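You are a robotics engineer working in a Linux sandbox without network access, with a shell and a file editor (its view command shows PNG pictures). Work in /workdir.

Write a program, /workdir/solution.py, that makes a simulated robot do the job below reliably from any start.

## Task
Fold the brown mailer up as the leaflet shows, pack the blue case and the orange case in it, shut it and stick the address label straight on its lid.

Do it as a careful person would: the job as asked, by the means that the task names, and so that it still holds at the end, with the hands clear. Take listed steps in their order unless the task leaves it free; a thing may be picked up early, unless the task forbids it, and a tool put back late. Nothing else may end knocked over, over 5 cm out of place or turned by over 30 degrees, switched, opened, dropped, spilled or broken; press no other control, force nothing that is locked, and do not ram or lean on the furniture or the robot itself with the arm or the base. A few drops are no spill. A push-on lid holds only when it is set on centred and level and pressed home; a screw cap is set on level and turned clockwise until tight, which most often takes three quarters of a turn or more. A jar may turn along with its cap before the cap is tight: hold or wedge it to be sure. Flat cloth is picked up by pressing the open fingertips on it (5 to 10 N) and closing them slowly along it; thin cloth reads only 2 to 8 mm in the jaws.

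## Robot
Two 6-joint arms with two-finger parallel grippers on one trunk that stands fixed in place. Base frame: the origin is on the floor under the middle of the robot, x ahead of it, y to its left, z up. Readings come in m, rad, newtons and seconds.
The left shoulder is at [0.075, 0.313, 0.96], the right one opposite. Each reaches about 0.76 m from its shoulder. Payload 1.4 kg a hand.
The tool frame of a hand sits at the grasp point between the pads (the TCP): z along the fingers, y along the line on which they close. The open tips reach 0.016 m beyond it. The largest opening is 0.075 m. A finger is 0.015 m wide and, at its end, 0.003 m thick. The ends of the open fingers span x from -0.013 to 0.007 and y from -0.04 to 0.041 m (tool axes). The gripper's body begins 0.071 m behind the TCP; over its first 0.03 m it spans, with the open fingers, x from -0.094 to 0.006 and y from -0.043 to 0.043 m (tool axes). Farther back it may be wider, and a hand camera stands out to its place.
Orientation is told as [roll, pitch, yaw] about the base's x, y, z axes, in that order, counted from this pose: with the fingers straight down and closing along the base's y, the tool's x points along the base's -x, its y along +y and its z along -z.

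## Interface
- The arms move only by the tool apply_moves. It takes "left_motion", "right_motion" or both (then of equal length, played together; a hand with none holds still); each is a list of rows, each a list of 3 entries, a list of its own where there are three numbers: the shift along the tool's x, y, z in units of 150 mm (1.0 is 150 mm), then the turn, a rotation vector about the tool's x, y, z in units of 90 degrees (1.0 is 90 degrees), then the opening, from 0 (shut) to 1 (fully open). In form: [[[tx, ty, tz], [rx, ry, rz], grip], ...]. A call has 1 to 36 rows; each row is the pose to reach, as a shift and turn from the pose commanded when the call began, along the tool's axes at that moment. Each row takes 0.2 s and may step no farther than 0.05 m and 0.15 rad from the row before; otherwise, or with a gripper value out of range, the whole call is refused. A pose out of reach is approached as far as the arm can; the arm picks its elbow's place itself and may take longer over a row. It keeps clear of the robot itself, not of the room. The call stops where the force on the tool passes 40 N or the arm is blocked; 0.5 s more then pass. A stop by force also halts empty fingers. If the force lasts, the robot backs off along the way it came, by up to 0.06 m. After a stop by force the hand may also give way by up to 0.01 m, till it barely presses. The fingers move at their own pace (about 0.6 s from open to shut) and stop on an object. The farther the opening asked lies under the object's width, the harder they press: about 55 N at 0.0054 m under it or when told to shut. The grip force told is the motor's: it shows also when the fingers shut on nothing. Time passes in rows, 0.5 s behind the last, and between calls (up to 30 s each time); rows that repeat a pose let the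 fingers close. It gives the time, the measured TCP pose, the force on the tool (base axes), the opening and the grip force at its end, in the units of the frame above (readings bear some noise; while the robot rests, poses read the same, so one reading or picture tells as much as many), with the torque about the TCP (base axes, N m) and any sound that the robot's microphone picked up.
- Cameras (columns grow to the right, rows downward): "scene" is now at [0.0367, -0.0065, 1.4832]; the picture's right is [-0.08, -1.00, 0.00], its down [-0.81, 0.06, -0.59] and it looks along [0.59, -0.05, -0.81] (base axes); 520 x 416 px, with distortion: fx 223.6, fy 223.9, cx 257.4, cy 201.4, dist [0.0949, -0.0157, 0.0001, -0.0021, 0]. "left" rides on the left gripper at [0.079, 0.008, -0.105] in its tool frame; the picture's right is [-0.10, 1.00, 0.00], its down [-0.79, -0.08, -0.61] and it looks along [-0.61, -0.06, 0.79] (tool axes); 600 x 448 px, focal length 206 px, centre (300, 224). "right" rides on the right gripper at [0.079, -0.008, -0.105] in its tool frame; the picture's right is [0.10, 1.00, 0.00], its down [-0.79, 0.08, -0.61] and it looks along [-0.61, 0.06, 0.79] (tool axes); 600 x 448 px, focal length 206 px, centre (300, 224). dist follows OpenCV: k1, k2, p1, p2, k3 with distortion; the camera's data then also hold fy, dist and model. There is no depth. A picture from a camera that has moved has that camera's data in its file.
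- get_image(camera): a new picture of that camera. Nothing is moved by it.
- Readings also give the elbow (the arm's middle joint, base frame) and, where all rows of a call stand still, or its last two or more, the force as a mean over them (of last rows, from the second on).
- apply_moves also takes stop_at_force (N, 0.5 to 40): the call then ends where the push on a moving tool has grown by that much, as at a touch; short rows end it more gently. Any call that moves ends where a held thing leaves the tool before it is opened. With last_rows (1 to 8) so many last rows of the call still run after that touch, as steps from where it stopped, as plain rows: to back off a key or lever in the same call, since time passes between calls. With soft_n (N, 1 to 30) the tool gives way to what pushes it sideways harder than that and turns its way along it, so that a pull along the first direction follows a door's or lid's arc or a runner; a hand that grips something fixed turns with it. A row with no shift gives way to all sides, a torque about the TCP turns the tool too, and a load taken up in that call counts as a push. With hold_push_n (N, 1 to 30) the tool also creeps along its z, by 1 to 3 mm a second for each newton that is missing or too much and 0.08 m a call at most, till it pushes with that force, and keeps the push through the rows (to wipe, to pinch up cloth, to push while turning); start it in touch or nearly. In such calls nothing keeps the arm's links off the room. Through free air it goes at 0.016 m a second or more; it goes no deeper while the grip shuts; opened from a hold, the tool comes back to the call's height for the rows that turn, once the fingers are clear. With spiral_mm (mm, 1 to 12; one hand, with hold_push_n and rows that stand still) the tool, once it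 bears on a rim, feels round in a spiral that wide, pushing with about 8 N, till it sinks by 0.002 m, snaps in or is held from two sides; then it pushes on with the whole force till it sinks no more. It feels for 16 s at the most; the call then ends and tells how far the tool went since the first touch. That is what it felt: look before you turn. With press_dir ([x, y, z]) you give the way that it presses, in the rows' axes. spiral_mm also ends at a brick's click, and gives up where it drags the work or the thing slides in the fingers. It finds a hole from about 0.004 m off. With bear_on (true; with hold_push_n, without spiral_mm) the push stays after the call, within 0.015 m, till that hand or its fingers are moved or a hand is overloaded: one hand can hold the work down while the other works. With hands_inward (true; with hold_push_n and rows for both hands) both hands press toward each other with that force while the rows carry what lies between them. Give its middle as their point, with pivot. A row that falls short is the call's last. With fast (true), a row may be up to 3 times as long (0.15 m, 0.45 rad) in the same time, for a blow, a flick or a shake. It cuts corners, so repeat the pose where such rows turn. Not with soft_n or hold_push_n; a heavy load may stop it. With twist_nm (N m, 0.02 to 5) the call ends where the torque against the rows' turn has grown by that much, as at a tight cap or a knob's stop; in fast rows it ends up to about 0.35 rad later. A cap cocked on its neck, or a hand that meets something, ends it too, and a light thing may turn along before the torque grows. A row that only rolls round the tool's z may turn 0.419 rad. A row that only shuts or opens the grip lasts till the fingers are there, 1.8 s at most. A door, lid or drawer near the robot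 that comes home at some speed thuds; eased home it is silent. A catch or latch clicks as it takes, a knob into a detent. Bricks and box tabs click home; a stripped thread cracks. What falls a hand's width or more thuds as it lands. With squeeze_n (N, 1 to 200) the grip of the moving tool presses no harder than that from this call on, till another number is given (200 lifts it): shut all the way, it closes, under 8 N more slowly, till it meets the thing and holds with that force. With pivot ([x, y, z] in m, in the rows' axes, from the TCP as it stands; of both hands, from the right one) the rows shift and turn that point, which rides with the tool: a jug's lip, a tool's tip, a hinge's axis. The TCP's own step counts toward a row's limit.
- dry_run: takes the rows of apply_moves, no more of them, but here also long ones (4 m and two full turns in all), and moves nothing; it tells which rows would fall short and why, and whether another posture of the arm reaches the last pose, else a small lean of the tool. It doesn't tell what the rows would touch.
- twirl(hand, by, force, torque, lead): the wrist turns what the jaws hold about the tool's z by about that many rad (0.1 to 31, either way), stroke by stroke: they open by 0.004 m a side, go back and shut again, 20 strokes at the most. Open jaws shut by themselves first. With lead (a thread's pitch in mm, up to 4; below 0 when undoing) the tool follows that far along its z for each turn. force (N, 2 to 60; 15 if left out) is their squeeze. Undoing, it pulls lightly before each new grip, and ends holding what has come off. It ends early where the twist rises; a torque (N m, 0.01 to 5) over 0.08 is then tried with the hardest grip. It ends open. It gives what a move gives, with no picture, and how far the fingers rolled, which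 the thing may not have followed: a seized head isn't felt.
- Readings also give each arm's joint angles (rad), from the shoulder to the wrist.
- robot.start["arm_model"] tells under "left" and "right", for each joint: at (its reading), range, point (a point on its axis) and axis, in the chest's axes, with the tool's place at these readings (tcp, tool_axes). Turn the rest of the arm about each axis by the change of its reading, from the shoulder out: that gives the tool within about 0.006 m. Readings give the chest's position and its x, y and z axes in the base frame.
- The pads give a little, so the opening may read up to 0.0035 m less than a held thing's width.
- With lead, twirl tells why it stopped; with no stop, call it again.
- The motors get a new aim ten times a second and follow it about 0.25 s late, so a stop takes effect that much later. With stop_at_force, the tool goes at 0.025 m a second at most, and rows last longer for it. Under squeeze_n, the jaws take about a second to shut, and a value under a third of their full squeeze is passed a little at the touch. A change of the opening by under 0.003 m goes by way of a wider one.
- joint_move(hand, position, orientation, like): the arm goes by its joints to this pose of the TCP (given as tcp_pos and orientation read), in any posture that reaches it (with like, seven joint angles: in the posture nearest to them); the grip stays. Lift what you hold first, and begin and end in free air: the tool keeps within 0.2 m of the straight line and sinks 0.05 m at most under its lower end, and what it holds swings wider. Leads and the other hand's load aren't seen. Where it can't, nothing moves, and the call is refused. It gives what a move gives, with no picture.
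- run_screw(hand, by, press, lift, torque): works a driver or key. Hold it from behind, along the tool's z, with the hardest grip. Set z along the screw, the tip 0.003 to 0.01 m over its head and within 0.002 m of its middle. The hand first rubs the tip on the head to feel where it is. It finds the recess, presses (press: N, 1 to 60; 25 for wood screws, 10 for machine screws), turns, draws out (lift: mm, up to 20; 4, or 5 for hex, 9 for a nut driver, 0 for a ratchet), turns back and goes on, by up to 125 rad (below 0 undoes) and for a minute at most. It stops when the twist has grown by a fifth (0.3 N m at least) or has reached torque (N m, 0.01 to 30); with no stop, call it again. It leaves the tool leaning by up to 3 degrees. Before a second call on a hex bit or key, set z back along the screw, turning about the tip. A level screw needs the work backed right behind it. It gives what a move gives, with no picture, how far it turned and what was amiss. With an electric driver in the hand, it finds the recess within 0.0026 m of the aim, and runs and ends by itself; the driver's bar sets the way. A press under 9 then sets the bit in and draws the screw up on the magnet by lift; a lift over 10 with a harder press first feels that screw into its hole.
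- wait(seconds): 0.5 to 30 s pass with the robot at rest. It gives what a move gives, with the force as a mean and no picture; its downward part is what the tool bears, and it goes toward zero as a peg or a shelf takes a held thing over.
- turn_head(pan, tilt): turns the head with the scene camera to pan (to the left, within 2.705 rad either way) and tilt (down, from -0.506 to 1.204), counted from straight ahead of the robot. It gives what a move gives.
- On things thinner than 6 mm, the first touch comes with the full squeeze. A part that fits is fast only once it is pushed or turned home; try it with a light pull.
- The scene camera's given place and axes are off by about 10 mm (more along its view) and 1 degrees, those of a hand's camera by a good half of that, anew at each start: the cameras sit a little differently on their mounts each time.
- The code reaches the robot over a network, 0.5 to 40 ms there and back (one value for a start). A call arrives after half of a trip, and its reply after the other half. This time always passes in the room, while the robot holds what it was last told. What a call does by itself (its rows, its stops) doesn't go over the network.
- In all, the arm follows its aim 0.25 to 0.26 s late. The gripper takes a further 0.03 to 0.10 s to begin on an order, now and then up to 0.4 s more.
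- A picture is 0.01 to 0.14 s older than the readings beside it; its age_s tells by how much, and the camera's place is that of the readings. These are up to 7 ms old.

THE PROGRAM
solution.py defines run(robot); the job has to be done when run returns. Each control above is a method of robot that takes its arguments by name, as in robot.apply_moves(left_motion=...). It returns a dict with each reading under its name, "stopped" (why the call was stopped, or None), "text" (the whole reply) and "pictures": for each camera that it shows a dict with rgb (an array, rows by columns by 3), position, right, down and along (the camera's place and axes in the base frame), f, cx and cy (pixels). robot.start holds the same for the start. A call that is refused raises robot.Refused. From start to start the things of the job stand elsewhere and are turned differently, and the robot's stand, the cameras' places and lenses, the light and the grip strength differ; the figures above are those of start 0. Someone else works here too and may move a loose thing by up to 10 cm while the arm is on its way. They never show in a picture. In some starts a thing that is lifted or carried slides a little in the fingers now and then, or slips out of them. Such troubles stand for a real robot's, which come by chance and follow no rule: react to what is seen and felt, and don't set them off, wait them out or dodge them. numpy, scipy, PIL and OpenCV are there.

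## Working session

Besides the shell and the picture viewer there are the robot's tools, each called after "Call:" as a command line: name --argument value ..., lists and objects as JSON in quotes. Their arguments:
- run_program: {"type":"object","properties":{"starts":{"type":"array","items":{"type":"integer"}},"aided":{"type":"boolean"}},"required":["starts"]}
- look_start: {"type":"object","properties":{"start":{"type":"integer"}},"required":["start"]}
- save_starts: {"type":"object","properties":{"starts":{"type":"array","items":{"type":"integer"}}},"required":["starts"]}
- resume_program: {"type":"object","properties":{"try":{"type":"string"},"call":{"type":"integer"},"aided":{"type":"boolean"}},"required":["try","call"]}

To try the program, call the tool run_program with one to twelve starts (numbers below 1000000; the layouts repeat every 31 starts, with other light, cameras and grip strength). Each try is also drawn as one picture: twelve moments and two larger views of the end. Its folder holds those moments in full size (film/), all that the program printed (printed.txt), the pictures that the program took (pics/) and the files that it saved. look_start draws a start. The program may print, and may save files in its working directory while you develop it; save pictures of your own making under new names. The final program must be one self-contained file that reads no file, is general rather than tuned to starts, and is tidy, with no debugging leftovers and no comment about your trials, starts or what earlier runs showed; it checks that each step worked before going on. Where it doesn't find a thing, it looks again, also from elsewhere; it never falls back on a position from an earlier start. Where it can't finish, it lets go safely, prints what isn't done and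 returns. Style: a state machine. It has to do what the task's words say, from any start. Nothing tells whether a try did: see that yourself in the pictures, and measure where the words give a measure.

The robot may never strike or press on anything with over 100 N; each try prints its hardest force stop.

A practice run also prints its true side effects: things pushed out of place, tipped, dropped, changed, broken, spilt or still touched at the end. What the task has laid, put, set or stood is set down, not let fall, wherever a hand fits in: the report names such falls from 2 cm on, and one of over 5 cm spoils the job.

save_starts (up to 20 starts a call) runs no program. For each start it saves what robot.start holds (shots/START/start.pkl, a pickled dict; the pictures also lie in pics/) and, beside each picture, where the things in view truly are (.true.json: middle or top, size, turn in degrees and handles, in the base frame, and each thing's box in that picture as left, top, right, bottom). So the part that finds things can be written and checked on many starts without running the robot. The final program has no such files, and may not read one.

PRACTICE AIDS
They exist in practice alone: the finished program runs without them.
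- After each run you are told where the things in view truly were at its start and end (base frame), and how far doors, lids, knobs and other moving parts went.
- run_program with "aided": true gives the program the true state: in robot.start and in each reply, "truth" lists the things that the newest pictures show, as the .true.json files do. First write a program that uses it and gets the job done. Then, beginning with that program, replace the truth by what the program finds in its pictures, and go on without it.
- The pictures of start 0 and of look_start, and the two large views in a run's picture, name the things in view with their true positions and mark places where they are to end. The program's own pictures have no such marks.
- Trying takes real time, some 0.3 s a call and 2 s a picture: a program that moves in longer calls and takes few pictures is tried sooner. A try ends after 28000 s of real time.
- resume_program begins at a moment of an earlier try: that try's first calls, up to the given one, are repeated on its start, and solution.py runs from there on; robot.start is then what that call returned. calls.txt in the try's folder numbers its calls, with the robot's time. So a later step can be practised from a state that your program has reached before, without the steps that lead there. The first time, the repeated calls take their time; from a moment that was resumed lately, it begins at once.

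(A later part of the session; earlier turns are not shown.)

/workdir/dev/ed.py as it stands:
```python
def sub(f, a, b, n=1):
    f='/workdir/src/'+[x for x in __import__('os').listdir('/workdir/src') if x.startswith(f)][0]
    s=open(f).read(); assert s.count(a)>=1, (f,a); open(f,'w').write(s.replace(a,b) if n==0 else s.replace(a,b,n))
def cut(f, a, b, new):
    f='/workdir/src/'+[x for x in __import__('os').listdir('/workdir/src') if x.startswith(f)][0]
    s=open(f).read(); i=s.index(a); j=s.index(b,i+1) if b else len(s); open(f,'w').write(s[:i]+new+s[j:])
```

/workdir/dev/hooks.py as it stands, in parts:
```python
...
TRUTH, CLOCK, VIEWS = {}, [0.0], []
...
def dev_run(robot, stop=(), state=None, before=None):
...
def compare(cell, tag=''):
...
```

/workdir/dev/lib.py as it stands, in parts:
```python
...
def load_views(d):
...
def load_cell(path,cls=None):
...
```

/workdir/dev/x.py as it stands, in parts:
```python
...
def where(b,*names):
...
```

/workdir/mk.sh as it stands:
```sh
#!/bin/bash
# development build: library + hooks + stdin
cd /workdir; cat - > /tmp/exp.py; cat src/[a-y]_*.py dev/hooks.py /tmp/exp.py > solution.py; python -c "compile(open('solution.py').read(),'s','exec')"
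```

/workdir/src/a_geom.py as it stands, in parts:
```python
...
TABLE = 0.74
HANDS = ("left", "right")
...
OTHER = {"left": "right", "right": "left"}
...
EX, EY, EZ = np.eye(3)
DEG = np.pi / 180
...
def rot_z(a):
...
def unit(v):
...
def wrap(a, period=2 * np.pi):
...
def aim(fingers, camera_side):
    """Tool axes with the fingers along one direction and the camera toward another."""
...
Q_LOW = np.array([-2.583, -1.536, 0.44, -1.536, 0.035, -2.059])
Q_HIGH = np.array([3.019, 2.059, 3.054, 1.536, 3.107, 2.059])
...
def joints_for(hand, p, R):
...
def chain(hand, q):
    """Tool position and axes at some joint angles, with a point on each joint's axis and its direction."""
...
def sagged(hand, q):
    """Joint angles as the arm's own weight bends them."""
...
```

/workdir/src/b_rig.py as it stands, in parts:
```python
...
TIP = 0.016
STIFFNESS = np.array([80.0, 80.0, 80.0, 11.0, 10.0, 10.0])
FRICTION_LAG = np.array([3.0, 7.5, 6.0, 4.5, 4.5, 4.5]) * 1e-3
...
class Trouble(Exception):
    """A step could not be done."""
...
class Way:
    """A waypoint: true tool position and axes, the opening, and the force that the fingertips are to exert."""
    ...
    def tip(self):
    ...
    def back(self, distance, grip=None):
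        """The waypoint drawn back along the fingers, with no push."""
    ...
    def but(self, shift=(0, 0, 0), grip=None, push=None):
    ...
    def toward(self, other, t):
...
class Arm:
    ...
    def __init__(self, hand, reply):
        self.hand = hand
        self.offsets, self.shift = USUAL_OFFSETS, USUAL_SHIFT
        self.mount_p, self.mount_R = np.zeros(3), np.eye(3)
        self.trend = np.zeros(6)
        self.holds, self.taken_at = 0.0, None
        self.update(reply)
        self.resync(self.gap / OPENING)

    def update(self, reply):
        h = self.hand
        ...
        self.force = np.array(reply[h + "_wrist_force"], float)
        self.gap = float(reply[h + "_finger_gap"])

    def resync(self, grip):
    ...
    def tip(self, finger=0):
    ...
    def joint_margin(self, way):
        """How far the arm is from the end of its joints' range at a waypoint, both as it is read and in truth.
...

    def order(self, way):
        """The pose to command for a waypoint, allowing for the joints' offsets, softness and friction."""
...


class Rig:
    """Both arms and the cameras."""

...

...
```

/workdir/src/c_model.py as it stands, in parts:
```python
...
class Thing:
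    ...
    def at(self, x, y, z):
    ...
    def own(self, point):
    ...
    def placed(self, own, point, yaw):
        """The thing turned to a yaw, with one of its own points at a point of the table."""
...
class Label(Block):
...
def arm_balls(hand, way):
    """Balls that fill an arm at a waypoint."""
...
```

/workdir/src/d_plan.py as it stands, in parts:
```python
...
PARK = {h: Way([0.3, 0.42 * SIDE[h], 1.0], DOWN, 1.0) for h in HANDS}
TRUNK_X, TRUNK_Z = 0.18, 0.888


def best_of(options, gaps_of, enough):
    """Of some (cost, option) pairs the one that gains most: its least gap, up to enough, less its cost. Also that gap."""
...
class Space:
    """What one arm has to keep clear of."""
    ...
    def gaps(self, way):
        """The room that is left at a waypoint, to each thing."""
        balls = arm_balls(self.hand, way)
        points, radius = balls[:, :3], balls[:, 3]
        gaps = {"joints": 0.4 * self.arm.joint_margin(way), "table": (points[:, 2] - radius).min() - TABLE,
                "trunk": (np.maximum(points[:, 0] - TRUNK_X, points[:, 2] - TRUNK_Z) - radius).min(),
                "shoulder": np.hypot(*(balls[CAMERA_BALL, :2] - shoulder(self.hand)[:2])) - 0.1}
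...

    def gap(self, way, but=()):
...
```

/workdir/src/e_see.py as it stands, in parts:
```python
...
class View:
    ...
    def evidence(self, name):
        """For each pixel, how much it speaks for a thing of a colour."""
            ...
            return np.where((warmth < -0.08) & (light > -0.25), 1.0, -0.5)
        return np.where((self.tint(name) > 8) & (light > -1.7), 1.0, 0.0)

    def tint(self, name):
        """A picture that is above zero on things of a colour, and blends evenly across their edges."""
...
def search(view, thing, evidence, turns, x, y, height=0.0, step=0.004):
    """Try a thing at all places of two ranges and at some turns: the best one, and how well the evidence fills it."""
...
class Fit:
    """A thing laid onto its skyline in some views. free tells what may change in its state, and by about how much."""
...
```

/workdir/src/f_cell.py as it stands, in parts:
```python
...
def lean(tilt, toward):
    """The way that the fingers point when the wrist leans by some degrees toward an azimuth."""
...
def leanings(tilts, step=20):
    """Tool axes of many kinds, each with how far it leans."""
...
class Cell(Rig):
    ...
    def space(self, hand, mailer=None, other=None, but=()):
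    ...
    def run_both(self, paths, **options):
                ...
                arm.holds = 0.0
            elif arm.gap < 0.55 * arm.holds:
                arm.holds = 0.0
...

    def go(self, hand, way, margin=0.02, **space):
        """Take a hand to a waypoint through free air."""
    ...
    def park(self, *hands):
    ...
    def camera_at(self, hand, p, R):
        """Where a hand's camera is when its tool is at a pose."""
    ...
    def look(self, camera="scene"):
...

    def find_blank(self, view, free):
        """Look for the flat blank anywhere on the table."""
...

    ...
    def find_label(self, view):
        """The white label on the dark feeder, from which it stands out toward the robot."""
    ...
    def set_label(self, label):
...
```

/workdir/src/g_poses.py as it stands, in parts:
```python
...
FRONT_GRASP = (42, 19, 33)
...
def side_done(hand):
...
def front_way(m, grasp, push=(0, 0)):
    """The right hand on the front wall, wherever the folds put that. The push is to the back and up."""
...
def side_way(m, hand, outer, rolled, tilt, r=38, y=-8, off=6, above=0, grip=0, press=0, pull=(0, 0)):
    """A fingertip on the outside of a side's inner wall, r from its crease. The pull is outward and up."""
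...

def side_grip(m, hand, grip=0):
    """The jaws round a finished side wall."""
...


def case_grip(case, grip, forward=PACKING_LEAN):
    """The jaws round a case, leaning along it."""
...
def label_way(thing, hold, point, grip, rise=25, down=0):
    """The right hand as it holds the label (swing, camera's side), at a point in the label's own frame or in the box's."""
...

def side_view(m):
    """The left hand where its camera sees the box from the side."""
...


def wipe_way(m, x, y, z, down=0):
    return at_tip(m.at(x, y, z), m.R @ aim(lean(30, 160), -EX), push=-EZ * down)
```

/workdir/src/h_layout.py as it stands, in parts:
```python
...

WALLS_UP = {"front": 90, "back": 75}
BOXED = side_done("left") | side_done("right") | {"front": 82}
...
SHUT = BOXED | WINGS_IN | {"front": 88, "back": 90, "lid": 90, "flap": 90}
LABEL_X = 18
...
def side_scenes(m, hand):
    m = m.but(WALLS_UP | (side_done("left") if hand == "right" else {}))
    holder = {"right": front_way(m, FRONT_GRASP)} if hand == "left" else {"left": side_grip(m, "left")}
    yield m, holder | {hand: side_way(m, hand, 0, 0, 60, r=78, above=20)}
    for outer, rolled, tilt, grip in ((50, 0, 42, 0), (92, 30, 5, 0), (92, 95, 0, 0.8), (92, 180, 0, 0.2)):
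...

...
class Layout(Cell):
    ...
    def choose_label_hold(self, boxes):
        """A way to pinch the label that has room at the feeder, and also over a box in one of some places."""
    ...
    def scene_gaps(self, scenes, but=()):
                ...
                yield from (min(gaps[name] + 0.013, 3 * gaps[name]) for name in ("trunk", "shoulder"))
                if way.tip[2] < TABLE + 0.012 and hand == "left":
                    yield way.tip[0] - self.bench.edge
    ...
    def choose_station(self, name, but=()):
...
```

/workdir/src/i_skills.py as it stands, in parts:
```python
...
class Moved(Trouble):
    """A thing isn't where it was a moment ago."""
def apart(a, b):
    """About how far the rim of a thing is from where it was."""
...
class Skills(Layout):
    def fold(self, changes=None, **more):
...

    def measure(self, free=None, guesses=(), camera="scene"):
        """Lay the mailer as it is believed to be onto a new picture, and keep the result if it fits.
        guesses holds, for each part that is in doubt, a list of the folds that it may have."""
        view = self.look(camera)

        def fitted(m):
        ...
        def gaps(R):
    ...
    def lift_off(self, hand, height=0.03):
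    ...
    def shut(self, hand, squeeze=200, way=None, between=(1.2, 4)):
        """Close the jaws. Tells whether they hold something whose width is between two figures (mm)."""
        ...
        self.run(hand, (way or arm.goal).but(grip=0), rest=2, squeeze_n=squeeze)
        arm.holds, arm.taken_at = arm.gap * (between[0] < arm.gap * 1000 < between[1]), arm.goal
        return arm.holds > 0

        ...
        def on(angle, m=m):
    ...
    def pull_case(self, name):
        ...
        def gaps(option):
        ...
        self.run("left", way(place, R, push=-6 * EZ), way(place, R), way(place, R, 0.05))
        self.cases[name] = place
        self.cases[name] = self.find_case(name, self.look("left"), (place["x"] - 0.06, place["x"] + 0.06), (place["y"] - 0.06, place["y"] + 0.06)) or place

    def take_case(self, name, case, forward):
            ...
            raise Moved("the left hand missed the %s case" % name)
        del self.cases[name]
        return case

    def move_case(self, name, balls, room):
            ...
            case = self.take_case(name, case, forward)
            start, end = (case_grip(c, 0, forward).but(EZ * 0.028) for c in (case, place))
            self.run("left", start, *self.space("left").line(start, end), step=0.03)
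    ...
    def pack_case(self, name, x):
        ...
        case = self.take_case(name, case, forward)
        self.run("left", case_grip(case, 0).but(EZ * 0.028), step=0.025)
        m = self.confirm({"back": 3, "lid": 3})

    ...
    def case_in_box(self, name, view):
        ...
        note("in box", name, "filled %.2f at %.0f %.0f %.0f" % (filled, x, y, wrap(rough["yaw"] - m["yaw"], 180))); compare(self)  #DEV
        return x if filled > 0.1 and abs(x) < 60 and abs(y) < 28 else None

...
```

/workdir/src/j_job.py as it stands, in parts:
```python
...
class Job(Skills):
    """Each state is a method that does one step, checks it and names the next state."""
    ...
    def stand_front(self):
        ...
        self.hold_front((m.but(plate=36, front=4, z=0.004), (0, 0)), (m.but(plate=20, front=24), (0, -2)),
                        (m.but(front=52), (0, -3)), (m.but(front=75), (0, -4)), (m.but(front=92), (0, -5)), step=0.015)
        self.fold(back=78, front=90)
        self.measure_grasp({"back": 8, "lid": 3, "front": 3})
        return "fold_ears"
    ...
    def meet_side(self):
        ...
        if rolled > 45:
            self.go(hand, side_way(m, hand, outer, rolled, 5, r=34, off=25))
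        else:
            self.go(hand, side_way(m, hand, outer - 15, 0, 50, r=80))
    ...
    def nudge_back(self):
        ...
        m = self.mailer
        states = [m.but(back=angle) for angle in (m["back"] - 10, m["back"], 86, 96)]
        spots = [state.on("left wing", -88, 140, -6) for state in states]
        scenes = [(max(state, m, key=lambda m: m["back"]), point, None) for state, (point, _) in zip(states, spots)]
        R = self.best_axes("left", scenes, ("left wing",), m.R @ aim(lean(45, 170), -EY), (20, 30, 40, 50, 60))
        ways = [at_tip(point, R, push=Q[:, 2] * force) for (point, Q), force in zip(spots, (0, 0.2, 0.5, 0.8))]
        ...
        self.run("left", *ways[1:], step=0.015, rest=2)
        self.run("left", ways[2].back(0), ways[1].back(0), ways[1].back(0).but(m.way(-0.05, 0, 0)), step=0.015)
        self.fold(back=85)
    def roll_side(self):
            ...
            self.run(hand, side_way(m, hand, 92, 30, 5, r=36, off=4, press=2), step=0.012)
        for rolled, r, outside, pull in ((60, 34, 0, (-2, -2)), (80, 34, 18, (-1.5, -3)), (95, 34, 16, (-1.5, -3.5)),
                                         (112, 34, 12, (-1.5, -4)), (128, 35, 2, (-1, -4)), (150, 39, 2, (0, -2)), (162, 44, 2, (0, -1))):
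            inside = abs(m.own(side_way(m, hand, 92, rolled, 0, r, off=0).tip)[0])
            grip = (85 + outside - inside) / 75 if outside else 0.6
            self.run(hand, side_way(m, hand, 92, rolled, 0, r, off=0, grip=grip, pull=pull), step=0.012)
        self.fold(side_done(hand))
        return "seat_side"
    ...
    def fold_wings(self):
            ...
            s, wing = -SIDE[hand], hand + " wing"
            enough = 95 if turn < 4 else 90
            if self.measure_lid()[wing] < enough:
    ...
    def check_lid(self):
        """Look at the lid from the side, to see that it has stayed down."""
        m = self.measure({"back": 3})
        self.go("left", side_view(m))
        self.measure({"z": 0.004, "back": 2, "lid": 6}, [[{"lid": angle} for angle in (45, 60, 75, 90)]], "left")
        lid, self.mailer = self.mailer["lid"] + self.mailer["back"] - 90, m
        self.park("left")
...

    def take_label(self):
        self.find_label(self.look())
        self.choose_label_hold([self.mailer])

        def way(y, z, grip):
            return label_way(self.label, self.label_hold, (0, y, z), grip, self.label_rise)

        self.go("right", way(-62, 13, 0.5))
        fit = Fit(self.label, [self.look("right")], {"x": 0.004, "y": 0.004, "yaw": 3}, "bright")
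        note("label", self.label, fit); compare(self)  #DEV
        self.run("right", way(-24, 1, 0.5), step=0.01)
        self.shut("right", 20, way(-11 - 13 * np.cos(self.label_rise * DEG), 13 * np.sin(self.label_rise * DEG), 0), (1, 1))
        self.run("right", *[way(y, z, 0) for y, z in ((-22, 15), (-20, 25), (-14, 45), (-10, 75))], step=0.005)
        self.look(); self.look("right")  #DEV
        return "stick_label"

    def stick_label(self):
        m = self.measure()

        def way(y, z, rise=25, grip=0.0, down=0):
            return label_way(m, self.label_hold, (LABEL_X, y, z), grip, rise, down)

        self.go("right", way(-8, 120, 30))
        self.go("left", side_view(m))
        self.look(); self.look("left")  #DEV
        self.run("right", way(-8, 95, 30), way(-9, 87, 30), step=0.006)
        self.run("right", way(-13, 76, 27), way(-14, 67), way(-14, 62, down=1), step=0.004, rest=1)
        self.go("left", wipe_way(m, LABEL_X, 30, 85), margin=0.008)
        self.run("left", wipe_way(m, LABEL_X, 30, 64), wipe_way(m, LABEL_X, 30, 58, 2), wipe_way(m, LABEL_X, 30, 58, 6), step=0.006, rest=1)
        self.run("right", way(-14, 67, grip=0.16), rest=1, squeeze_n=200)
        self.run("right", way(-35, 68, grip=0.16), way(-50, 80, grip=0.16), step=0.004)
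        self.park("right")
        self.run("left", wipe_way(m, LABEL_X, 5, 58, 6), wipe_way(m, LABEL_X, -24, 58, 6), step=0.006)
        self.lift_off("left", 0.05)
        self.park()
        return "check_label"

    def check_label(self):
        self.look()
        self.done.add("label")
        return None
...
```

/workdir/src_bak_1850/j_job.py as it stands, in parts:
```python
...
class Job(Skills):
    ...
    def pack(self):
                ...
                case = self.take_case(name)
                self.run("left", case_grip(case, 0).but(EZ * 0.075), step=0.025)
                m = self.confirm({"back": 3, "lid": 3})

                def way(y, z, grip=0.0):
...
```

```bash
cd /workdir; for s in 0 1 2 3 4 6 7 10 12; do echo -n "$s: "; grep "in box" runs/100_start$s/log.txt | awk '{printf "%s%s(%s,%s,%s) ", substr($4,1,1),$6,$8,$9,$10}' | cut -c1-330; echo; done; sed -n '/^ 6[78][0-9] STATE pack/,$p' runs/100_start0/log.txt | head -0;  awk '/STATE fold_wings/{n++} n>=3' runs/100_start7/log.txt | grep -v "in box\|belief" | sed -E 's/(STATE \w+).*> /\1 /' | head -42 | cut -c1-130
```

```text
0: b0.00(54,-83,-30) o0.00(54,-83,-30) b0.33(-3,9,0) o0.00(56,-82,-30) b0.34(-6,9,0) o0.00(55,-82,-30) b0.34(-6,7,0) o0.40(-51,8,0) b0.30(0,11,0) o0.30(-52,9,10) b0.32(-1,8,0) o0.31(-49,7,10) b0.30(-0,8,0) o0.30(-49,9,10) b0.19(1,2,-10) o0.29(-49,10,10) 

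1: b0.00(54,-83,-30) o0.00(54,-83,-30) b0.00(59,-80,-30) o0.29(11,6,0) b0.33(-40,10,0) o0.31(8,10,0) b0.38(-49,12,0) o0.33(-0,8,10) b0.38(-49,12,0) o0.31(-0,8,10) b0.35(-49,10,0) o0.33(-1,8,0) 

2: b0.00(54,-83,-30) o0.00(54,-83,-30) b0.26(27,8,0) o0.00(54,-83,-30) b0.23(29,2,0) o0.18(-27,11,0) b0.18(24,9,-10) o0.13(-18,12,30) b0.21(28,-3,0) o0.09(-19,9,20) b0.21(28,-3,0) o0.10(-19,9,20) b0.25(26,3,0) o0.18(-28,8,0) 

3: b0.00(43,-89,-30) o0.00(43,-89,-30) b0.38(25,6,0) o0.00(43,-89,-30) b0.40(25,6,0) o0.38(-32,7,0) b0.38(23,10,0) o0.32(-33,3,0) b0.37(22,8,0) o0.32(-32,5,0) b0.35(22,4,0) o0.30(-33,4,0) 

4: b0.00(44,-89,-30) o0.00(44,-89,-30) b0.00(44,-89,-30) o0.00(44,-89,-30) b0.00(44,-89,-30) o0.29(25,6,0) b0.28(-26,4,0) o0.34(35,7,0) b0.25(-27,2,0) o0.33(35,6,10) b0.24(-27,1,0) o0.33(32,8,10) b0.25(-27,2,0) o0.34(33,10,10) 

6: b0.00(54,-83,-30) o0.00(54,-83,-30) b0.33(27,6,0) o0.00(54,-83,-30) b0.35(27,6,0) o0.35(-31,8,0) b0.30(27,9,0) o0.31(-31,10,0) b0.32(26,4,0) o0.27(-31,7,0) b0.31(24,6,0) o0.31(-34,9,0) 

7: b0.00(54,-83,-30) o0.00(54,-83,-30) b0.00(59,-79,-30) o0.33(-32,40,-10) b0.00(64,-75,-30) o0.31(-29,7,0) b0.38(29,6,0) o0.36(-25,7,0) b0.30(26,12,0) o0.28(-28,10,0) b0.29(26,12,0) o0.30(-28,10,-10) b0.23(28,2,0) o0.30(-28,8,0) 

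10: b0.00(43,-89,-30) o0.00(43,-89,-30) b0.28(25,6,0) o0.00(43,-89,-30) b0.31(30,2,0) o0.29(-25,7,0) b0.33(29,9,0) o0.26(-25,6,0) b0.23(26,10,0) o0.22(-27,10,0) b0.26(27,2,0) o0.23(-27,2,0) 

12: b0.00(54,-83,-30) o0.00(54,-83,-30) b0.33(2,8,0) o0.00(59,-80,-30) b0.23(9,10,10) o0.37(-33,13,10) b0.28(6,7,0) o0.29(-48,13,0) b0.28(3,8,0) o0.27(-46,8,0) b0.28(5,7,0) o0.28(-49,11,0) 

 615 STATE fold_wings back 82 flap 8 front 82 lbe 89 lfe 89 li 98 lo 89 lt 82 rbe 89 rfe 89 ri 98 ro 89 rt 82 cpu 63
 615   fit n411/0.87 m -3 -2 -0 0d back 82(82) lid 1(1) flap 9(8) lw 2(1) rw 1(1)
 622   fit n375/0.84 m -3 -2 -0 0d back 82(82) lid 1(1) flap 9(8)
 623   .hold_flap l(-25 67 163) lag(0 -0 -2) g59.9  | m -3 -2 -0 0d
 625   .shut l(-24 67 161) lag(1 -0 -1) g3.5 flap 23 | m -4 5 -0 -2d
 627   .hold_flap l(-24 66 160) lag(1 -2 -2) g2.3 lid 5 | m -4 6 -0 -1d
 627   fit n390/0.82 m -4 -1 -0 -0d back 82(82) lid 4(5) flap 24(23)
 627 axes right right wing room 8 off 15
 634   .overbend r(102 50 112) lag(-1 1 -0) g0.0 rw 26 | m -4 -1 -0 -0d
 635   .follow r(94 37 113) lag(1 2 0) g0.0 rw 51 | m -4 -1 -0 -0d
 636   .follow r(78 30 114) lag(-0 2 0) g0.0 rw 81 | m -4 -1 -0 -0d
 637   .follow r(61 31 113) lag(0 2 -0) g0.0 rw 110 | m -4 -1 -0 -0d
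 637   .follow r(52 36 112) lag(1 1 -1) g0.0 rw 129 | m -4 -1 -0 -0d
 638   .follow r(42 52 111) lag(2 -0 -1) g0.0 rw 166 | m -4 1 -0 1d
 639   .follow r(40 52 112) lag(-0 -1 0) g0.0  | m -4 1 -0 1d
 640   .overbend r(43 57 111) lag(3 4 -1) g0.0 l(-23 57 160) lag(2 -4 -2) g2.3  | m -3 2 -0 2d
 642   .overbend  | m -3 2 -0 2d
 643   .overbend r(42 55 112) lag(2 2 -0) g0.0 l(-26 59 160) lag(-1 -2 -2) g2.3  | m -3 3 -0 2d
 645   .overbend r(89 32 111) lag(1 -0 -2) g0.0 rw 98 | m -3 3 -0 2d
 646   .overbend r(115 26 127) lag(1 -0 -2) g0.0  | m -3 3 -0 2d
 652   .ease l(-24 59 162) lag(1 -1 -0) g2.3  | m -3 3 1 2d
 654   .let_go l(-25 62 164) lag(1 1 2) g59.7 flap 10 lid 1 | m -3 3 -0 2d
 655   .let_go l(-62 43 219) lag(0 3 2) g59.7  | m -3 3 -0 2d
 660   fit n435/0.86 m -3 -2 -0 0d back 83(82) lid 0(1) flap 11(10) lw -0(1) rw 87(97)
 665   fit n395/0.85 m -3 -2 -0 0d back 83(82) lid -1(1) flap 12(10)
 666   .hold_flap r(25 65 165) lag(-0 -2 0) g59.9  | m -3 -2 -0 0d
 669   .shut r(26 63 162) lag(1 -2 -1) g1.8 flap 21 lid 7 | m -3 -1 1 0d
 670   .hold_flap r(28 60 157) lag(3 -5 -5) g2.1  | m -2 -1 1 0d
 670   fit n390/0.86 m -2 -2 1 0d back 85(82) lid 3(8) flap 25(20)
 670 axes left left wing room 10 off 18
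 676   .overbend l(-100 46 112) lag(3 1 -0) g0.0 lw 17 | m -3 -4 -0 1d
 677   .follow l(-93 35 112) lag(0 4 -1) g0.0 lw 43 | m -3 -4 -0 1d
 678   .follow l(-76 24 114) lag(2 -0 1) g0.0 lw 86 | m -3 -4 -0 1d
 679   .follow l(-61 25 114) lag(0 -1 1) g0.0 lw 116 | m -3 -4 -0 1d
 680   .follow l(-47 29 114) lag(4 -3 1) g0.0 lw 139 | m -3 -4 -0 1d
 681   .follow l(-40 49 114) lag(1 0 2) g0.0 lw 171 | m -2 -2 -0 -1d
 682   .follow l(-41 50 114) lag(-1 1 2) g0.0  | m -2 -1 -0 -1d
 682   .overbend l(-42 52 114) lag(-2 2 1) g0.0 r(26 56 157) lag(1 -8 -6) g2.2  | m -2 -1 -0 -1d
 685   .overbend  | m -2 -1 -0 -1d
 686   .overbend l(-41 51 113) lag(-1 2 1) g0.0 r(27 62 160) lag(3 -1 -2) g2.2  | m -2 -1 1 -1d
 688   .overbend l(-88 28 113) lag(1 -0 -0) g0.0 lw 100 | m -2 -1 -0 -1d
 689   .overbend l(-114 26 127) lag(1 0 -1) g0.0  | m -2 -1 -0 -1d
```

```bash
cd /workdir; sed -n '/STATE pack/,/STATE fold_wings/p' runs/100_start12/log.txt | grep -v "belief" | sed -E 's/(STATE \w+).*> /\1 /' | head -24 | cut -c1-130; echo; sed -n '/STATE pack/,/STATE fold_wings/p' runs/100_start7/log.txt | grep -v "belief" | sed -E 's/(STATE \w+).*> /\1 /' | head -24 | tail -17| cut -c1-130
```

```text
 540 STATE pack back 83 front 82 lbe 89 lfe 89 li 98 lo 90 lt 81 rbe 89 rfe 89 ri 98 ro 90 rt 81 cpu 48
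 543   fit n395/0.85 m -0 2 -0 1d back 83(83) lid 0(1)
 543 in box blue filled 0.00 at 54 -83 -30
 543 in box orange filled 0.00 at 54 -83 -30
 543 case blue filled 0.53 <x 526 y 324 yaw 89> n46/0.79 sd 1.0 0.6 1.5
 543 case orange filled 0.34 <x 428 y 329 yaw 78> n40/0.69 sd 0.8 0.7 1.6
 547 case blue filled 0.44 <x 524 y 323 yaw 88> n45/0.78 sd 1.2 0.7 1.8
 548   .take_case l(-217 114 4) lag(1 -5 -4) g67.4  | m -0 2 -0 1d
 550   .shut l(-216 113 3) lag(1 -5 -5) g44.0  | m -0 2 -0 1d
 551   .pack_case l(-217 110 27) lag(1 -8 -9) g44.0  | m -0 2 -0 1d
 551   fit n380/0.82 m 0 1 -0 1d back 84(83) lid -1(1)
 552   .pack_case l(-216 112 74) lag(1 -6 -9) g44.0  | m 0 1 -0 1d
 558   .pack_case l(26 -3 7) lag(-4 -7 -4) g43.8  | m 25 -4 -0 -3d
 559   .pack_case l(28 -1 8) lag(-2 -5 -3) g51.6  | m 25 -3 -0 -3d
 561   .pack_case l(31 -11 91) lag(1 -3 -2) g51.6  | m 25 -3 -0 -3d
 565   fit n379/0.81 m -0 2 -0 0d back 83(83) lid -1(-1)
 565 in box blue filled 0.33 at 2 8 0
 565 in box orange filled 0.00 at 59 -80 -30
 565 case orange filled 0.34 <x 428 y 329 yaw 79> n40/0.69 sd 0.8 0.7 1.5
 570 case orange filled 0.41 <x 428 y 329 yaw 77> n50/0.86 sd 1.0 0.6 1.6
 571   .take_case l(-268 11 4) lag(0 -4 -4) g67.4  | m -0 2 -0 0d
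 573   .shut l(-266 11 3) lag(2 -4 -5) g43.7  | m -0 2 -0 0d
 574   .pack_case l(-266 10 32) lag(1 -5 -4) g43.7  | m -0 2 -0 0d
 574   fit n371/0.79 m -0 2 -0 0d back 83(83) lid -2(-1)

 510   .take_case l(-205 179 7) lag(1 -1 -1) g67.4  | m -1 -1 -0 -0d
 512   .shut l(-204 178 5) lag(2 -2 -3) g43.2  | m -1 -1 -0 -0d
 513   .pack_case l(-205 175 29) lag(1 -4 -7) g43.2  | m -1 -1 -0 -0d
 513   fit n372/0.87 m -1 -1 -0 -0d back 83(83) lid -0(0)
 514   .pack_case l(-206 176 78) lag(-0 -4 -5) g43.2  | m -1 -1 -0 -0d
 518   .go l(31 -8 80) lag(1 0 -4) g43.2 lw 1 | m 66 -45 15 1d t17
 521   .pack_case l(33 6 45) lag(3 2 34) g43.2 lid -5 | m 65 -35 32 1d t41
 522   .pack_case l(28 4 15) lag(-2 -0 4) g51.4 lid -2 | m 53 -42 13 -3d t15
 523   .pack_case l(28 -7 92) lag(-2 1 -1) g51.4  | m 53 -44 2 -3d t2
 528   fit n392/0.87 m -1 -1 -0 1d back 83(82) lid -5(-3)
 528 in box blue filled 0.00 at 59 -79 -30
 528 in box orange filled 0.33 at -32 40 -10
 528 case blue filled 0.42 <x 524 y 386 yaw 138> n46/0.79 sd 0.8 0.8 1.4
 528 case orange filled 0.34 <x 458 y 59 yaw 98> n15/0.26 sd 1.1 1.6 2.6
 528 case orange filled 0.34 <x 458 y 59 yaw 99> n15/0.26 sd 1.1 1.6 2.6
 530 case orange filled 0.46 <x 493 y 17 yaw 9> n18/0.31 sd 1.0 2.7 2.8
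 534 case blue filled 0.16 <x 494 y 398 yaw 96> n3/0.05 sd 3.4 3.2 5.6
```

```bash
cd /workdir; sed -n '/STATE take_label/,$p' runs/097_start5/log.txt | sed -E 's/(STATE \w+).*> /\1 /' | cut -c1-150; cat > /tmp/t.py <<'EOF'
exec(open('/workdir/dev/lib.py').read())
V=load_views('/workdir/runs/097_start5')
for v in V[-3:]:
    d=v if isinstance(v,dict) else v.__dict__
    print({k:t for k,t in d['truth'].items() if 'label' in k})
EOF
python /tmp/t.py; sed -n 22,30p dev/lib.py | cut -c1-220
```

```text
 720 STATE take_label back 84 flap 82 front 82 lbe 89 lfe 89 li 97 lo 89 lt 82 lw 94 lid 95 rbe 89 rfe 89 ri 98 ro 90 rt 81 rw 100 cpu 47
 720 label filled 0.36 0.87 <x 502 y -319 z 75 yaw -69> n46/0.79 sd 0.9 0.7 1.9
 720 label hold (-20, 1) 35 room 20
 727 label <x 502 y -319 z 75 yaw -69> <x 504 y -317 z 75 yaw -70> n45/1.00 sd 1.3 0.8 1.7
 727 belief-truth  brow 1 -1 -0.6 addr 2 -1 1.2
 728   .take_label r(407 -92 75) lag(1 -1 -1) g37.6  | m -1 -1 -0 1d
 729   .shut r(406 -89 83) lag(1 0 0) g23.0  | m -1 -1 -0 1d
 733   .take_label r(403 -78 150) lag(-0 0 0) g0.3  | m -1 -1 -0 1d
 733 STATE stick_label back 84 flap 82 front 82 lbe 89 lfe 89 li 97 lo 89 lt 82 lw 94 lid 95 rbe 89 rfe 89 ri 98 ro 90 rt 81 rw 100 cpu 47
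 733   fit n367/0.88 m -1 -1 -0 0d
 739   .stick_labe r(17 -10 86) lag(-1 -1 -1) g0.3  | m -1 -1 -0 0d
 742   .stick_labe r(18 -14 65) lag(0 0 3) g0.3  | m -1 -0 -0 0d
 748   .stick_labe l(16 28 56) lag(-2 -2 -2) g0.0  | m -1 -0 -0 0d
 749   .stick_labe r(18 -12 70) lag(0 2 3) g12.5  | m -1 -1 -0 0d
 752   .stick_labe r(18 -50 78) lag(0 0 -2) g12.6 lid 98 | m -1 -1 -0 0d
 758   .go r(456 -287 242) lag(-1 2 -2) g75.2 flap 79 | m -1 -1 -0 0d
 760   .stick_labe l(17 -1 57) lag(-1 23 -1) g0.0 back 91 flap 88 lid 91 | m -0 -3 -0 0d
 761   .ease l(20 -21 60) lag(2 3 2) g0.0  | m -0 -3 -0 0d
 762   .lift_off l(19 -25 108) lag(1 -1 -0) g0.0  | m -0 -3 -0 0d
 766 DONE back 91 flap 88 front 82 lbe 89 lfe 89 li 97 lo 90 lt 82 lw 94 lid 91 rbe 89 rfe 90 ri 98 ro 90 rt 81 rw 100
{'address label': {'name': 'address label', 'centre': [0.494, 0.08, 0.847], 'size': [0.05, 0.07, 0.0], 'yaw': -77.0, 'tilt': 34, 'foot_top_z': [0.827, 0.866]}, 'label feeder': {'name': 'label feeder', 'centre': [0.546, -0.302, 0.777], 'size': [0.12, 0.118, 0.075], 'yaw': -70.0, 'tilt': 0, 'foot_top_z': [0.74, 0.815]}}
{'address label': {'name': 'address label', 'centre': [0.494, 0.08, 0.847], 'size': [0.05, 0.07, 0.0], 'yaw': -77.0, 'tilt': 34, 'foot_top_z': [0.827, 0.866]}, 'label feeder': {'name': 'label feeder', 'centre': [0.546, -0.302, 0.777], 'size': [0.12, 0.118, 0.075], 'yaw': -70.0, 'tilt': 0, 'foot_top_z': [0.74, 0.815]}}
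{'address label': {'name': 'address label', 'centre': [0.484, 0.074, 0.797], 'size': [0.05, 0.07, 0.0], 'yaw': -78.0, 'tilt': 3, 'foot_top_z': [0.795, 0.798]}, 'label feeder': {'name': 'label feeder', 'centre': [0.546, -0.302, 0.777], 'size': [0.12, 0.118, 0.075], 'yaw': -70.0, 'tilt': 0, 'foot_top_z': [0.74, 0.815]}}
        while True:
            try: r=pickle.load(f)
            except EOFError: return out
            v=object.__new__(View); v.__dict__.update(r['view']); v.rgb=np.float32(cv2.imdecode(v.rgb,-1)); v.open=np.float32(cv2.imdecode(v.open,-1)); r['view']=v; out.append(r)
def load_cell(path,cls=None):
    c=object.__new__(cls or globals().get('Job',Cell)); c.__dict__.update(thaw(pickle.load(open(path,'rb')))); return c
```

```bash
cd /workdir; cat > /tmp/e.py <<'EOF'
exec(open('/workdir/dev/ed.py').read())
# --- rig
sub('b', "self.holds, self.taken_at = 0.0, None", "self.holds, self.taken_at, self.load = 0.0, None, None")
sub('b', '''        self.gap = float(reply[h + "_finger_gap"])
''', '''        self.gap, self.squeeze = float(reply[h + "_finger_gap"]), float(reply[h + "_grip_force"])
''')
cut('b', '    def order(self, way):', 'class Rig:', '''    def aims(self, way):
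        """The joint angles to ask for at a waypoint, allowing for the joints' offsets and softness."""
        q = joints_for(self.hand, way.p - self.shift, way.R)
        p, R, points, axes = chain(self.hand, q)
        torque = np.sum(axes * np.cross(p + R[:, 2] * TIP - points, way.push), 1)
        return 2 * q - sagged(self.hand, q) - self.offsets + torque / STIFFNESS

    def order(self, way):
        """The pose to command next for a waypoint, allowing for the joints' friction too."""
        if self.joint_margin(way) < -0.06:
            raise Trouble("a pose is out of the %s arm's reach" % self.hand)
        q = self.aims(way)
        self.trend = np.clip(self.trend + (q - self.last_q) / FRICTION_LAG, -1, 1)
        self.last_q = q
        return chain(self.hand, np.clip(q + self.trend * FRICTION_LAG, Q_LOW + 0.01, Q_HIGH - 0.01))[:2]


''')
# --- planning with a load
sub('d', '''        balls = arm_balls(self.hand, way)
        points, radius''', '''        balls = arm_balls(self.hand, way)
        if self.arm.holds and self.arm.load is not None:
            balls = np.vstack([balls, np.c_[self.arm.load @ way.R.T + way.p, np.full(len(self.arm.load), LOAD_RADIUS)]])
        points, radius''')
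sub('d', "TRUNK_X, TRUNK_Z = 0.18, 0.888\n", "TRUNK_X, TRUNK_Z = 0.18, 0.888\nLOAD_RADIUS = 0.01\n")
sub('f', "arm.gap < 0.55 * arm.holds", "arm.gap < 0.25 * arm.holds")
sub('f', '''    def find_blank(self, view, free):''', '''    def peer(self, hand, point, eye):
        """A view of a point, which a hand's camera takes from a place in the room."""
        space, (at, axes) = self.space(hand), self.camera_at(hand, np.zeros(3), np.eye(3))
        options = []
        for _, R in leanings((0, 20, 40, 60)):
            off = np.linalg.norm(unit(point - eye) @ R @ axes - unit([0, -0.5, 1]))
            if off < 0.4:
                options.append((0.02 * off, Way(eye - R @ at, R, 1.0)))
        way, room = best_of(options, lambda way: [space.gap(way)], 0.03)
        note("peer room %.0f" % (room * 1000))  #DEV
        if room < 0.003:
            raise Trouble("the %s hand has no room to look from" % hand)
        self.go(hand, way)
        return self.look(hand)

    def find_blank(self, view, free):''')
cut('g', 'def side_view(m):', 'def wipe_way', '')
# --- stations
sub('h', '''{"right": front_way(m, FRONT_GRASP)} if hand == "left" else {"left": side_grip(m, "left")}
''', '''front_way(m, FRONT_GRASP) if hand == "left" else side_grip(m, "left")
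''')
sub('h', "yield m, holder | {hand: side_way(m, hand, 0, 0, 60, r=78, above=20)}", "yield m, {OTHER[hand]: holder.but(push=-14 * EZ), hand: side_way(m, hand, 0, 0, 60, r=78, above=20)}")
sub('h', '''                if way.tip[2] < TABLE + 0.012 and hand == "left":''', '''                if way.push[2] < -5:
                    asked = Way(*chain(hand, self[hand].aims(way))[:2], 0)
                    yield Space(self[hand], {}).gaps(asked)["trunk"] + 0.015
                if way.tip[2] < TABLE + 0.012 and hand == "left":''')
sub('h', 'WALLS_UP = {"front": 90,', 'WALLS_UP = {"front": 88,')
# --- skills
sub('i', 'def measure(self, free=None, guesses=(), camera="scene"):', 'def measure(self, free=None, guesses=(), view=None):')
sub('i', '        view = self.look(camera)\n', '        view = view or self.look()\n')
sub('i', '''        arm.holds, arm.taken_at = arm.gap * (between[0] < arm.gap * 1000 < between[1]), arm.goal
''', '''        for _ in range(5):
            if arm.squeeze < 10:
                self.run(hand, arm.goal, rest=2)
        arm.holds, arm.taken_at, arm.load = arm.gap * (between[0] < arm.gap * 1000 < between[1]), arm.goal, None
''')
sub('i', '''        del self.cases[name]
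        return case
''', '''        arm, inside = self["left"], [case.at(x, y, 8) for x in (-14, 14) for y in np.linspace(-31, 31, 5)]
        arm.load = (inside - arm.goal.p) @ arm.goal.R
        del self.cases[name]
        return case
''')
cut('i', '            start, end = (case_grip(c, 0, forward)', '            self.cases[name] = place\n\n    def pack_case', '''            end = case_grip(place, 0, forward)
            self.run("left", case_grip(case, 0, forward).but(EZ * 0.035, push=EZ), step=0.025)
            self.go("left", end.but(EZ * 0.035, push=EZ), margin=0.015)
            self.run("left", end.but(EZ * 0.006), end.but(push=-1.5 * EZ), step=0.01, rest=1)
            self.run("left", end.but(grip=0.9), rest=1, squeeze_n=200)
            self.run("left", end.but(EZ * 0.05, 0.9))
''')
sub('i', '''        self.run("left", case_grip(case, 0).but(EZ * 0.028), step=0.025)
''', '''        self.run("left", case_grip(case, 0).but(EZ * 0.035, push=EZ), step=0.025)
''')
sub('i', '''        self.run("left", case_grip(case, 0).but(EZ * 0.075), step=0.025)
        self.go("left", way(-8, 76))
''', '''        self.go("left", way(-8, 82).but(push=EZ))
''')
sub('i', "filled > 0.1 and abs(x)", "filled > 0.04 and abs(x)")
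# --- job
sub('j', '''(m.but(front=92), (0, -5)), step=0.015)
        self.fold(back=78, front=90)
''', '''(m.but(front=88), (0, -5)), step=0.015)
        self.fold(back=78, front=87)
''')
sub('j', '''            self.go(hand, side_way(m, hand, outer, rolled, 5, r=34, off=25))
''', '''            self.go(hand, side_way(m, hand, outer, rolled, 0, r=36, off=25, grip=0.6))
            self.run(hand, side_way(m, hand, outer, rolled, 0, r=36, off=0, grip=0.6, pull=(-1, -2)), step=0.012)
            self.run(hand, roll_way(m, hand, rolled - 10, 36, 2, (-2, -2.5)), step=0.012)
''')
cut('j', '            inside = abs(m.own(side_way(m, hand, 92, rolled, 0, r, off=0)', '        self.fold(side_done(hand))', '''            if rolled > begun - 10:
                self.run(hand, roll_way(m, hand, rolled, r, outside, pull), step=0.012)
''')
sub('j', "((60, 34, 0, (-2, -2)),", "((60, 34, 4, (-2, -2)),")
sub('g', '''def side_grip(m, hand, grip=0):''', '''def roll_way(m, hand, rolled, r, outside, pull):
    """One fingertip on the inner wall of an upright side, and the other one some way outside the side."""
    inside = abs(m.own(side_way(m, hand, 92, rolled, 0, r, off=0).tip)[0])
    return side_way(m, hand, 92, rolled, 0, r, off=0, grip=(85 + outside - inside) / 75, pull=pull)


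def side_grip(m, hand, grip=0):''')
sub('j', '''(m["back"] - 10, m["back"], 86, 96)]
        spots = [state.on("left wing", -88, 140, -6) for state in states]''', '''(m["back"] - 10, m["back"], 86, 100)]
        spots = [state.on("left wing", -104, 160, -6) for state in states]''')
sub('j', '''("left wing",), m.R @ aim(lean(45, 170), -EY), (20, 30, 40, 50, 60))''', '''("left wing",), m.R @ aim(lean(45, 170), -EY), (20, 30, 40, 50, 60, 72))''')
sub('j', '''ways[2].back(0), ways[1].back(0), ways[1].back(0).but(m.way(-0.05, 0, 0)), step=0.015)''', '''ways[2].back(0), ways[1].back(0), ways[1].toward(ways[0], 0.5).back(0), step=0.015)''')
sub('j', "enough = 95 if turn < 4 else 90", "enough = 92 if turn < 4 else 84")
cut('j', '        m = self.measure({"back": 3})\n        self.go("left", side_view(m))', '        lid, self.mailer', '''        m = self.measure({"back": 3})
        view = self.peer("left", m.at(0, -10, 58), m.at(-215, -45, 125))
        self.measure({"z": 0.004, "back": 2, "lid": 6}, [[{"lid": angle} for angle in (45, 60, 75, 90)]], view)
''')
J = open('/workdir/src/j_job.py').read()
J = J[:J.index('    def take_label(self):')] + '''    def take_label(self):
        """Pinch the end of the label that stands out from the feeder, and peel it off upward."""
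        self.find_label(self.look())
        self.choose_label_hold([self.mailer])

        def way(y, z, grip):
            return label_way(self.label, self.label_hold, (0, y, z), grip, self.label_rise)

        self.go("right", way(-62, 13, 0.5))
        fit = Fit(self.label, [self.look("right")], {"x": 0.004, "y": 0.004, "yaw": 3}, "bright")
        note("label", self.label, fit); compare(self)  #DEV
        if fit.share > 0.7 and apart(fit.thing, self.label) < 0.015:
            self.set_label(fit.thing)
        else:
            before = self.label
            self.find_label(self.look())
            if apart(before, self.label) > 0.01:
                raise Moved("the label has been moved")
        rise = self.label_rise * DEG
        self.run("right", way(-24, 1, 0.5), step=0.01)
        self.shut("right", 20, way(-11 - 13 * np.cos(rise), 13 * np.sin(rise), 0))
        self.run("right", *[way(y, z, 0) for y, z in ((-22, 15), (-20, 25), (-14, 45), (-10, 75))], step=0.005)
        return "stick_label"

    def sight_label(self):
        """Hold the label over the lid and look at both. Gives the box as the right hand has to take it to be, for the label to land right."""
        m = self.measure()
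        self.go("right", label_way(m, self.label_hold, (LABEL_X, -8, 110), 0, 30))
        x, y, z = m.at(LABEL_X, -8 + 24 * np.cos(30 * DEG), 110 - 24 * np.sin(30 * DEG))
        usual = Label(x=x, y=y, z=z - TABLE, yaw=m["yaw"], pitch=-30)
        view = self.peer("left", usual.middle, usual.middle + m.way(-0.07, 0.01, 0.19))
        m = self.measure(view=view)
        rough, _ = search(view, usual, view.evidence("paper"), range(-24, 25, 6), (x - 0.025, x + 0.025), (y - 0.025, y + 0.025), z - TABLE, 0.002)
        fit = Fit(rough, [view], {"x": 0.003, "y": 0.003, "z": 0.003, "yaw": 4, "pitch": 4}, "paper")
        note("held label", usual, fit, TRUTH.get("address label"))  #DEV
        if fit.count < 15 or fit.share < 0.5:
            raise Trouble("the right hand doesn't hold the label")
        turn = fit.thing["yaw"] - usual["yaw"]
        pinch = m.at(LABEL_X, -8, 0) + usual.at(0, -24, 0) - fit.thing.at(0, -24, 0)
        return m.placed((LABEL_X, -8), pinch, m["yaw"] - turn)

    def stick_label(self):
        """Lay the label on the lid, hold it there with the left hand, let it go and smooth it down."""
        aimed = self.sight_label()
        m = self.mailer

        def way(y, z, rise=25, grip=0.0, down=0):
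            return label_way(aimed, self.label_hold, (LABEL_X, y, z), grip, rise, down)

        self.run("right", way(-8, 110, 30), way(-8, 95, 30), way(-9, 87, 30), step=0.006)
        self.run("right", way(-13, 76, 27), way(-14, 67), way(-14, 62, down=1), step=0.004, rest=1)
        self.go("left", wipe_way(m, LABEL_X, 30, 85), margin=0.008)
        self.run("left", wipe_way(m, LABEL_X, 30, 64), wipe_way(m, LABEL_X, 30, 58, 2), wipe_way(m, LABEL_X, 30, 58, 6), step=0.006, rest=1)
        self.run("right", way(-14, 67, grip=0.16), rest=1, squeeze_n=200)
        self.run("right", way(-35, 68, grip=0.16), way(-50, 80, grip=0.16), step=0.004)
        self.park("right")
        self.run("left", wipe_way(m, LABEL_X, 5, 58, 6), wipe_way(m, LABEL_X, -24, 58, 6), step=0.006)
        self.lift_off("left", 0.05)
        self.park()
        return "check_label"

    def check_label(self):
        """See that the label lies on the lid."""
        m = self.measure()
        x, y, z = m.at(LABEL_X, 0, 58)
        view = self.peer("left", m.at(0, 0, 58), m.at(-70, -10, 250))
        m = self.measure(view=view)
        rough, filled = search(view, Label(x=x, y=y, z=z - TABLE, yaw=m["yaw"]), view.evidence("paper"), range(-40, 41, 8), (x - 0.04, x + 0.04), (y - 0.06, y + 0.06), z - TABLE, 0.002)
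        fit = Fit(rough, [view], {"x": 0.003, "y": 0.003, "yaw": 4}, "paper")
        note("stuck label %.2f" % filled, fit, m.own(fit.thing.middle), fit.thing["yaw"] - m["yaw"]); dev_label()  #DEV
        self.park()
        self.done.add("label")
        return None

    def review_label(self):
        raise Trouble("no review yet")
'''
open('/workdir/src/j_job.py', 'w').write(J)
sub('e', '''        return np.where((self.tint(name) > 8)''', '''        if name == "paper":
            return np.where((self.tint(name) > 0) & (light > -0.8), 1.0, -0.5)
        return np.where((self.tint(name) > 8)''')
EOF
python /tmp/e.py; cat >> dev/hooks.py <<'EOF'
def dev_label():
    l, m = TRUTH.get('address label'), TRUTH.get('brown mailer')
    if l and m: note('true label', (np.array(l['centre']) - m['centre']) @ rot_z(m['yaw'] * DEG) * 1000, 'turn', wrap(l['yaw'] - m['yaw'], 180), 'tilt', l['tilt'], l['foot_top_z'])
EOF
cat > /tmp/run.py <<'E'
_check_lid, _sight = Job.check_lid, Job.sight_label
def check_lid(self):
    m = self.mailer
    try: return _check_lid(self)
    except Trouble as e:
        note('check_lid', e); self.mailer = m; self.park(); return 'take_label'
def sight(self):
    m = self.mailer
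    try: return _sight(self)
    except Trouble as e:
        note('sight', e); self.mailer = m; return m
Job.check_lid, Job.sight_label = check_lid, sight
def run(robot): dev_run(robot)
E
./mk.sh < /tmp/run.py; cat > /tmp/t.py <<'EOF'
exec(open('/workdir/dev/lib.py').read())
def note(*a): print(*map(show,a),end=' | ')
for s in (0,2,3,4,7,8,10):
    c=load_cell('/workdir/runs/100_start%d/at_slide_blank.pkl'%s); c.cases={}
    for h in HANDS: c[h].load=None
    for n in ('left','right'): c.choose_station(n)
    m=c.mailer=c.stations['closing'].but(SHUT)
    c.go=lambda *a:None; c.look=lambda *a:None
    c.peer('left',m.at(0,-10,58),m.at(-215,-45,125)); c.peer('left',m.at(0,0,58),m.at(-70,-10,250))
    w=label_way(m,c.label_hold,(LABEL_X,-8,110),0,30); c['right'].read=chain('right',c['right'].aims(w))[:2]
    p=m.at(18,13,98); c.peer('left',p,p+m.way(-.07,.01,.19)); print()
EOF
python /tmp/t.py
```

```text
station left <x 432 y 50 yaw -78> room 25 | station right <x 440 y 120 yaw -85> room 25 | peer room 30 | peer room 30 | peer room 30 | 
station left <x 402 y -50 yaw -113> room 24 | station right <x 440 y 145 yaw -85> room 25 | peer room 30 | peer room 30 | peer room 30 | 
station left <x 432 y -75 yaw -78> room 25 | station right <x 440 y 120 yaw -85> room 25 | peer room 30 | peer room 30 | peer room 30 | 
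station left <x 402 y 25 yaw -113> room 25 | station right <x 380 y 195 yaw -92> room 20 | peer room 30 | peer room 30 | peer room 30 | 
station left <x 417 y 25 yaw -78> room 22 | station right <x 440 y 120 yaw -99> room 25 | peer room 30 | peer room 30 | peer room 30 | 
station left <x 447 y 50 yaw -71> room 18 | station right <x 455 y 170 yaw -64> room 14 | peer room 30 | peer room 30 | peer room 30 | 
station left <x 387 y 50 yaw -106> room 5 | station right <x 395 y 195 yaw -64> room 19 | peer room 30 | peer room 30 | peer room 30 | 
```

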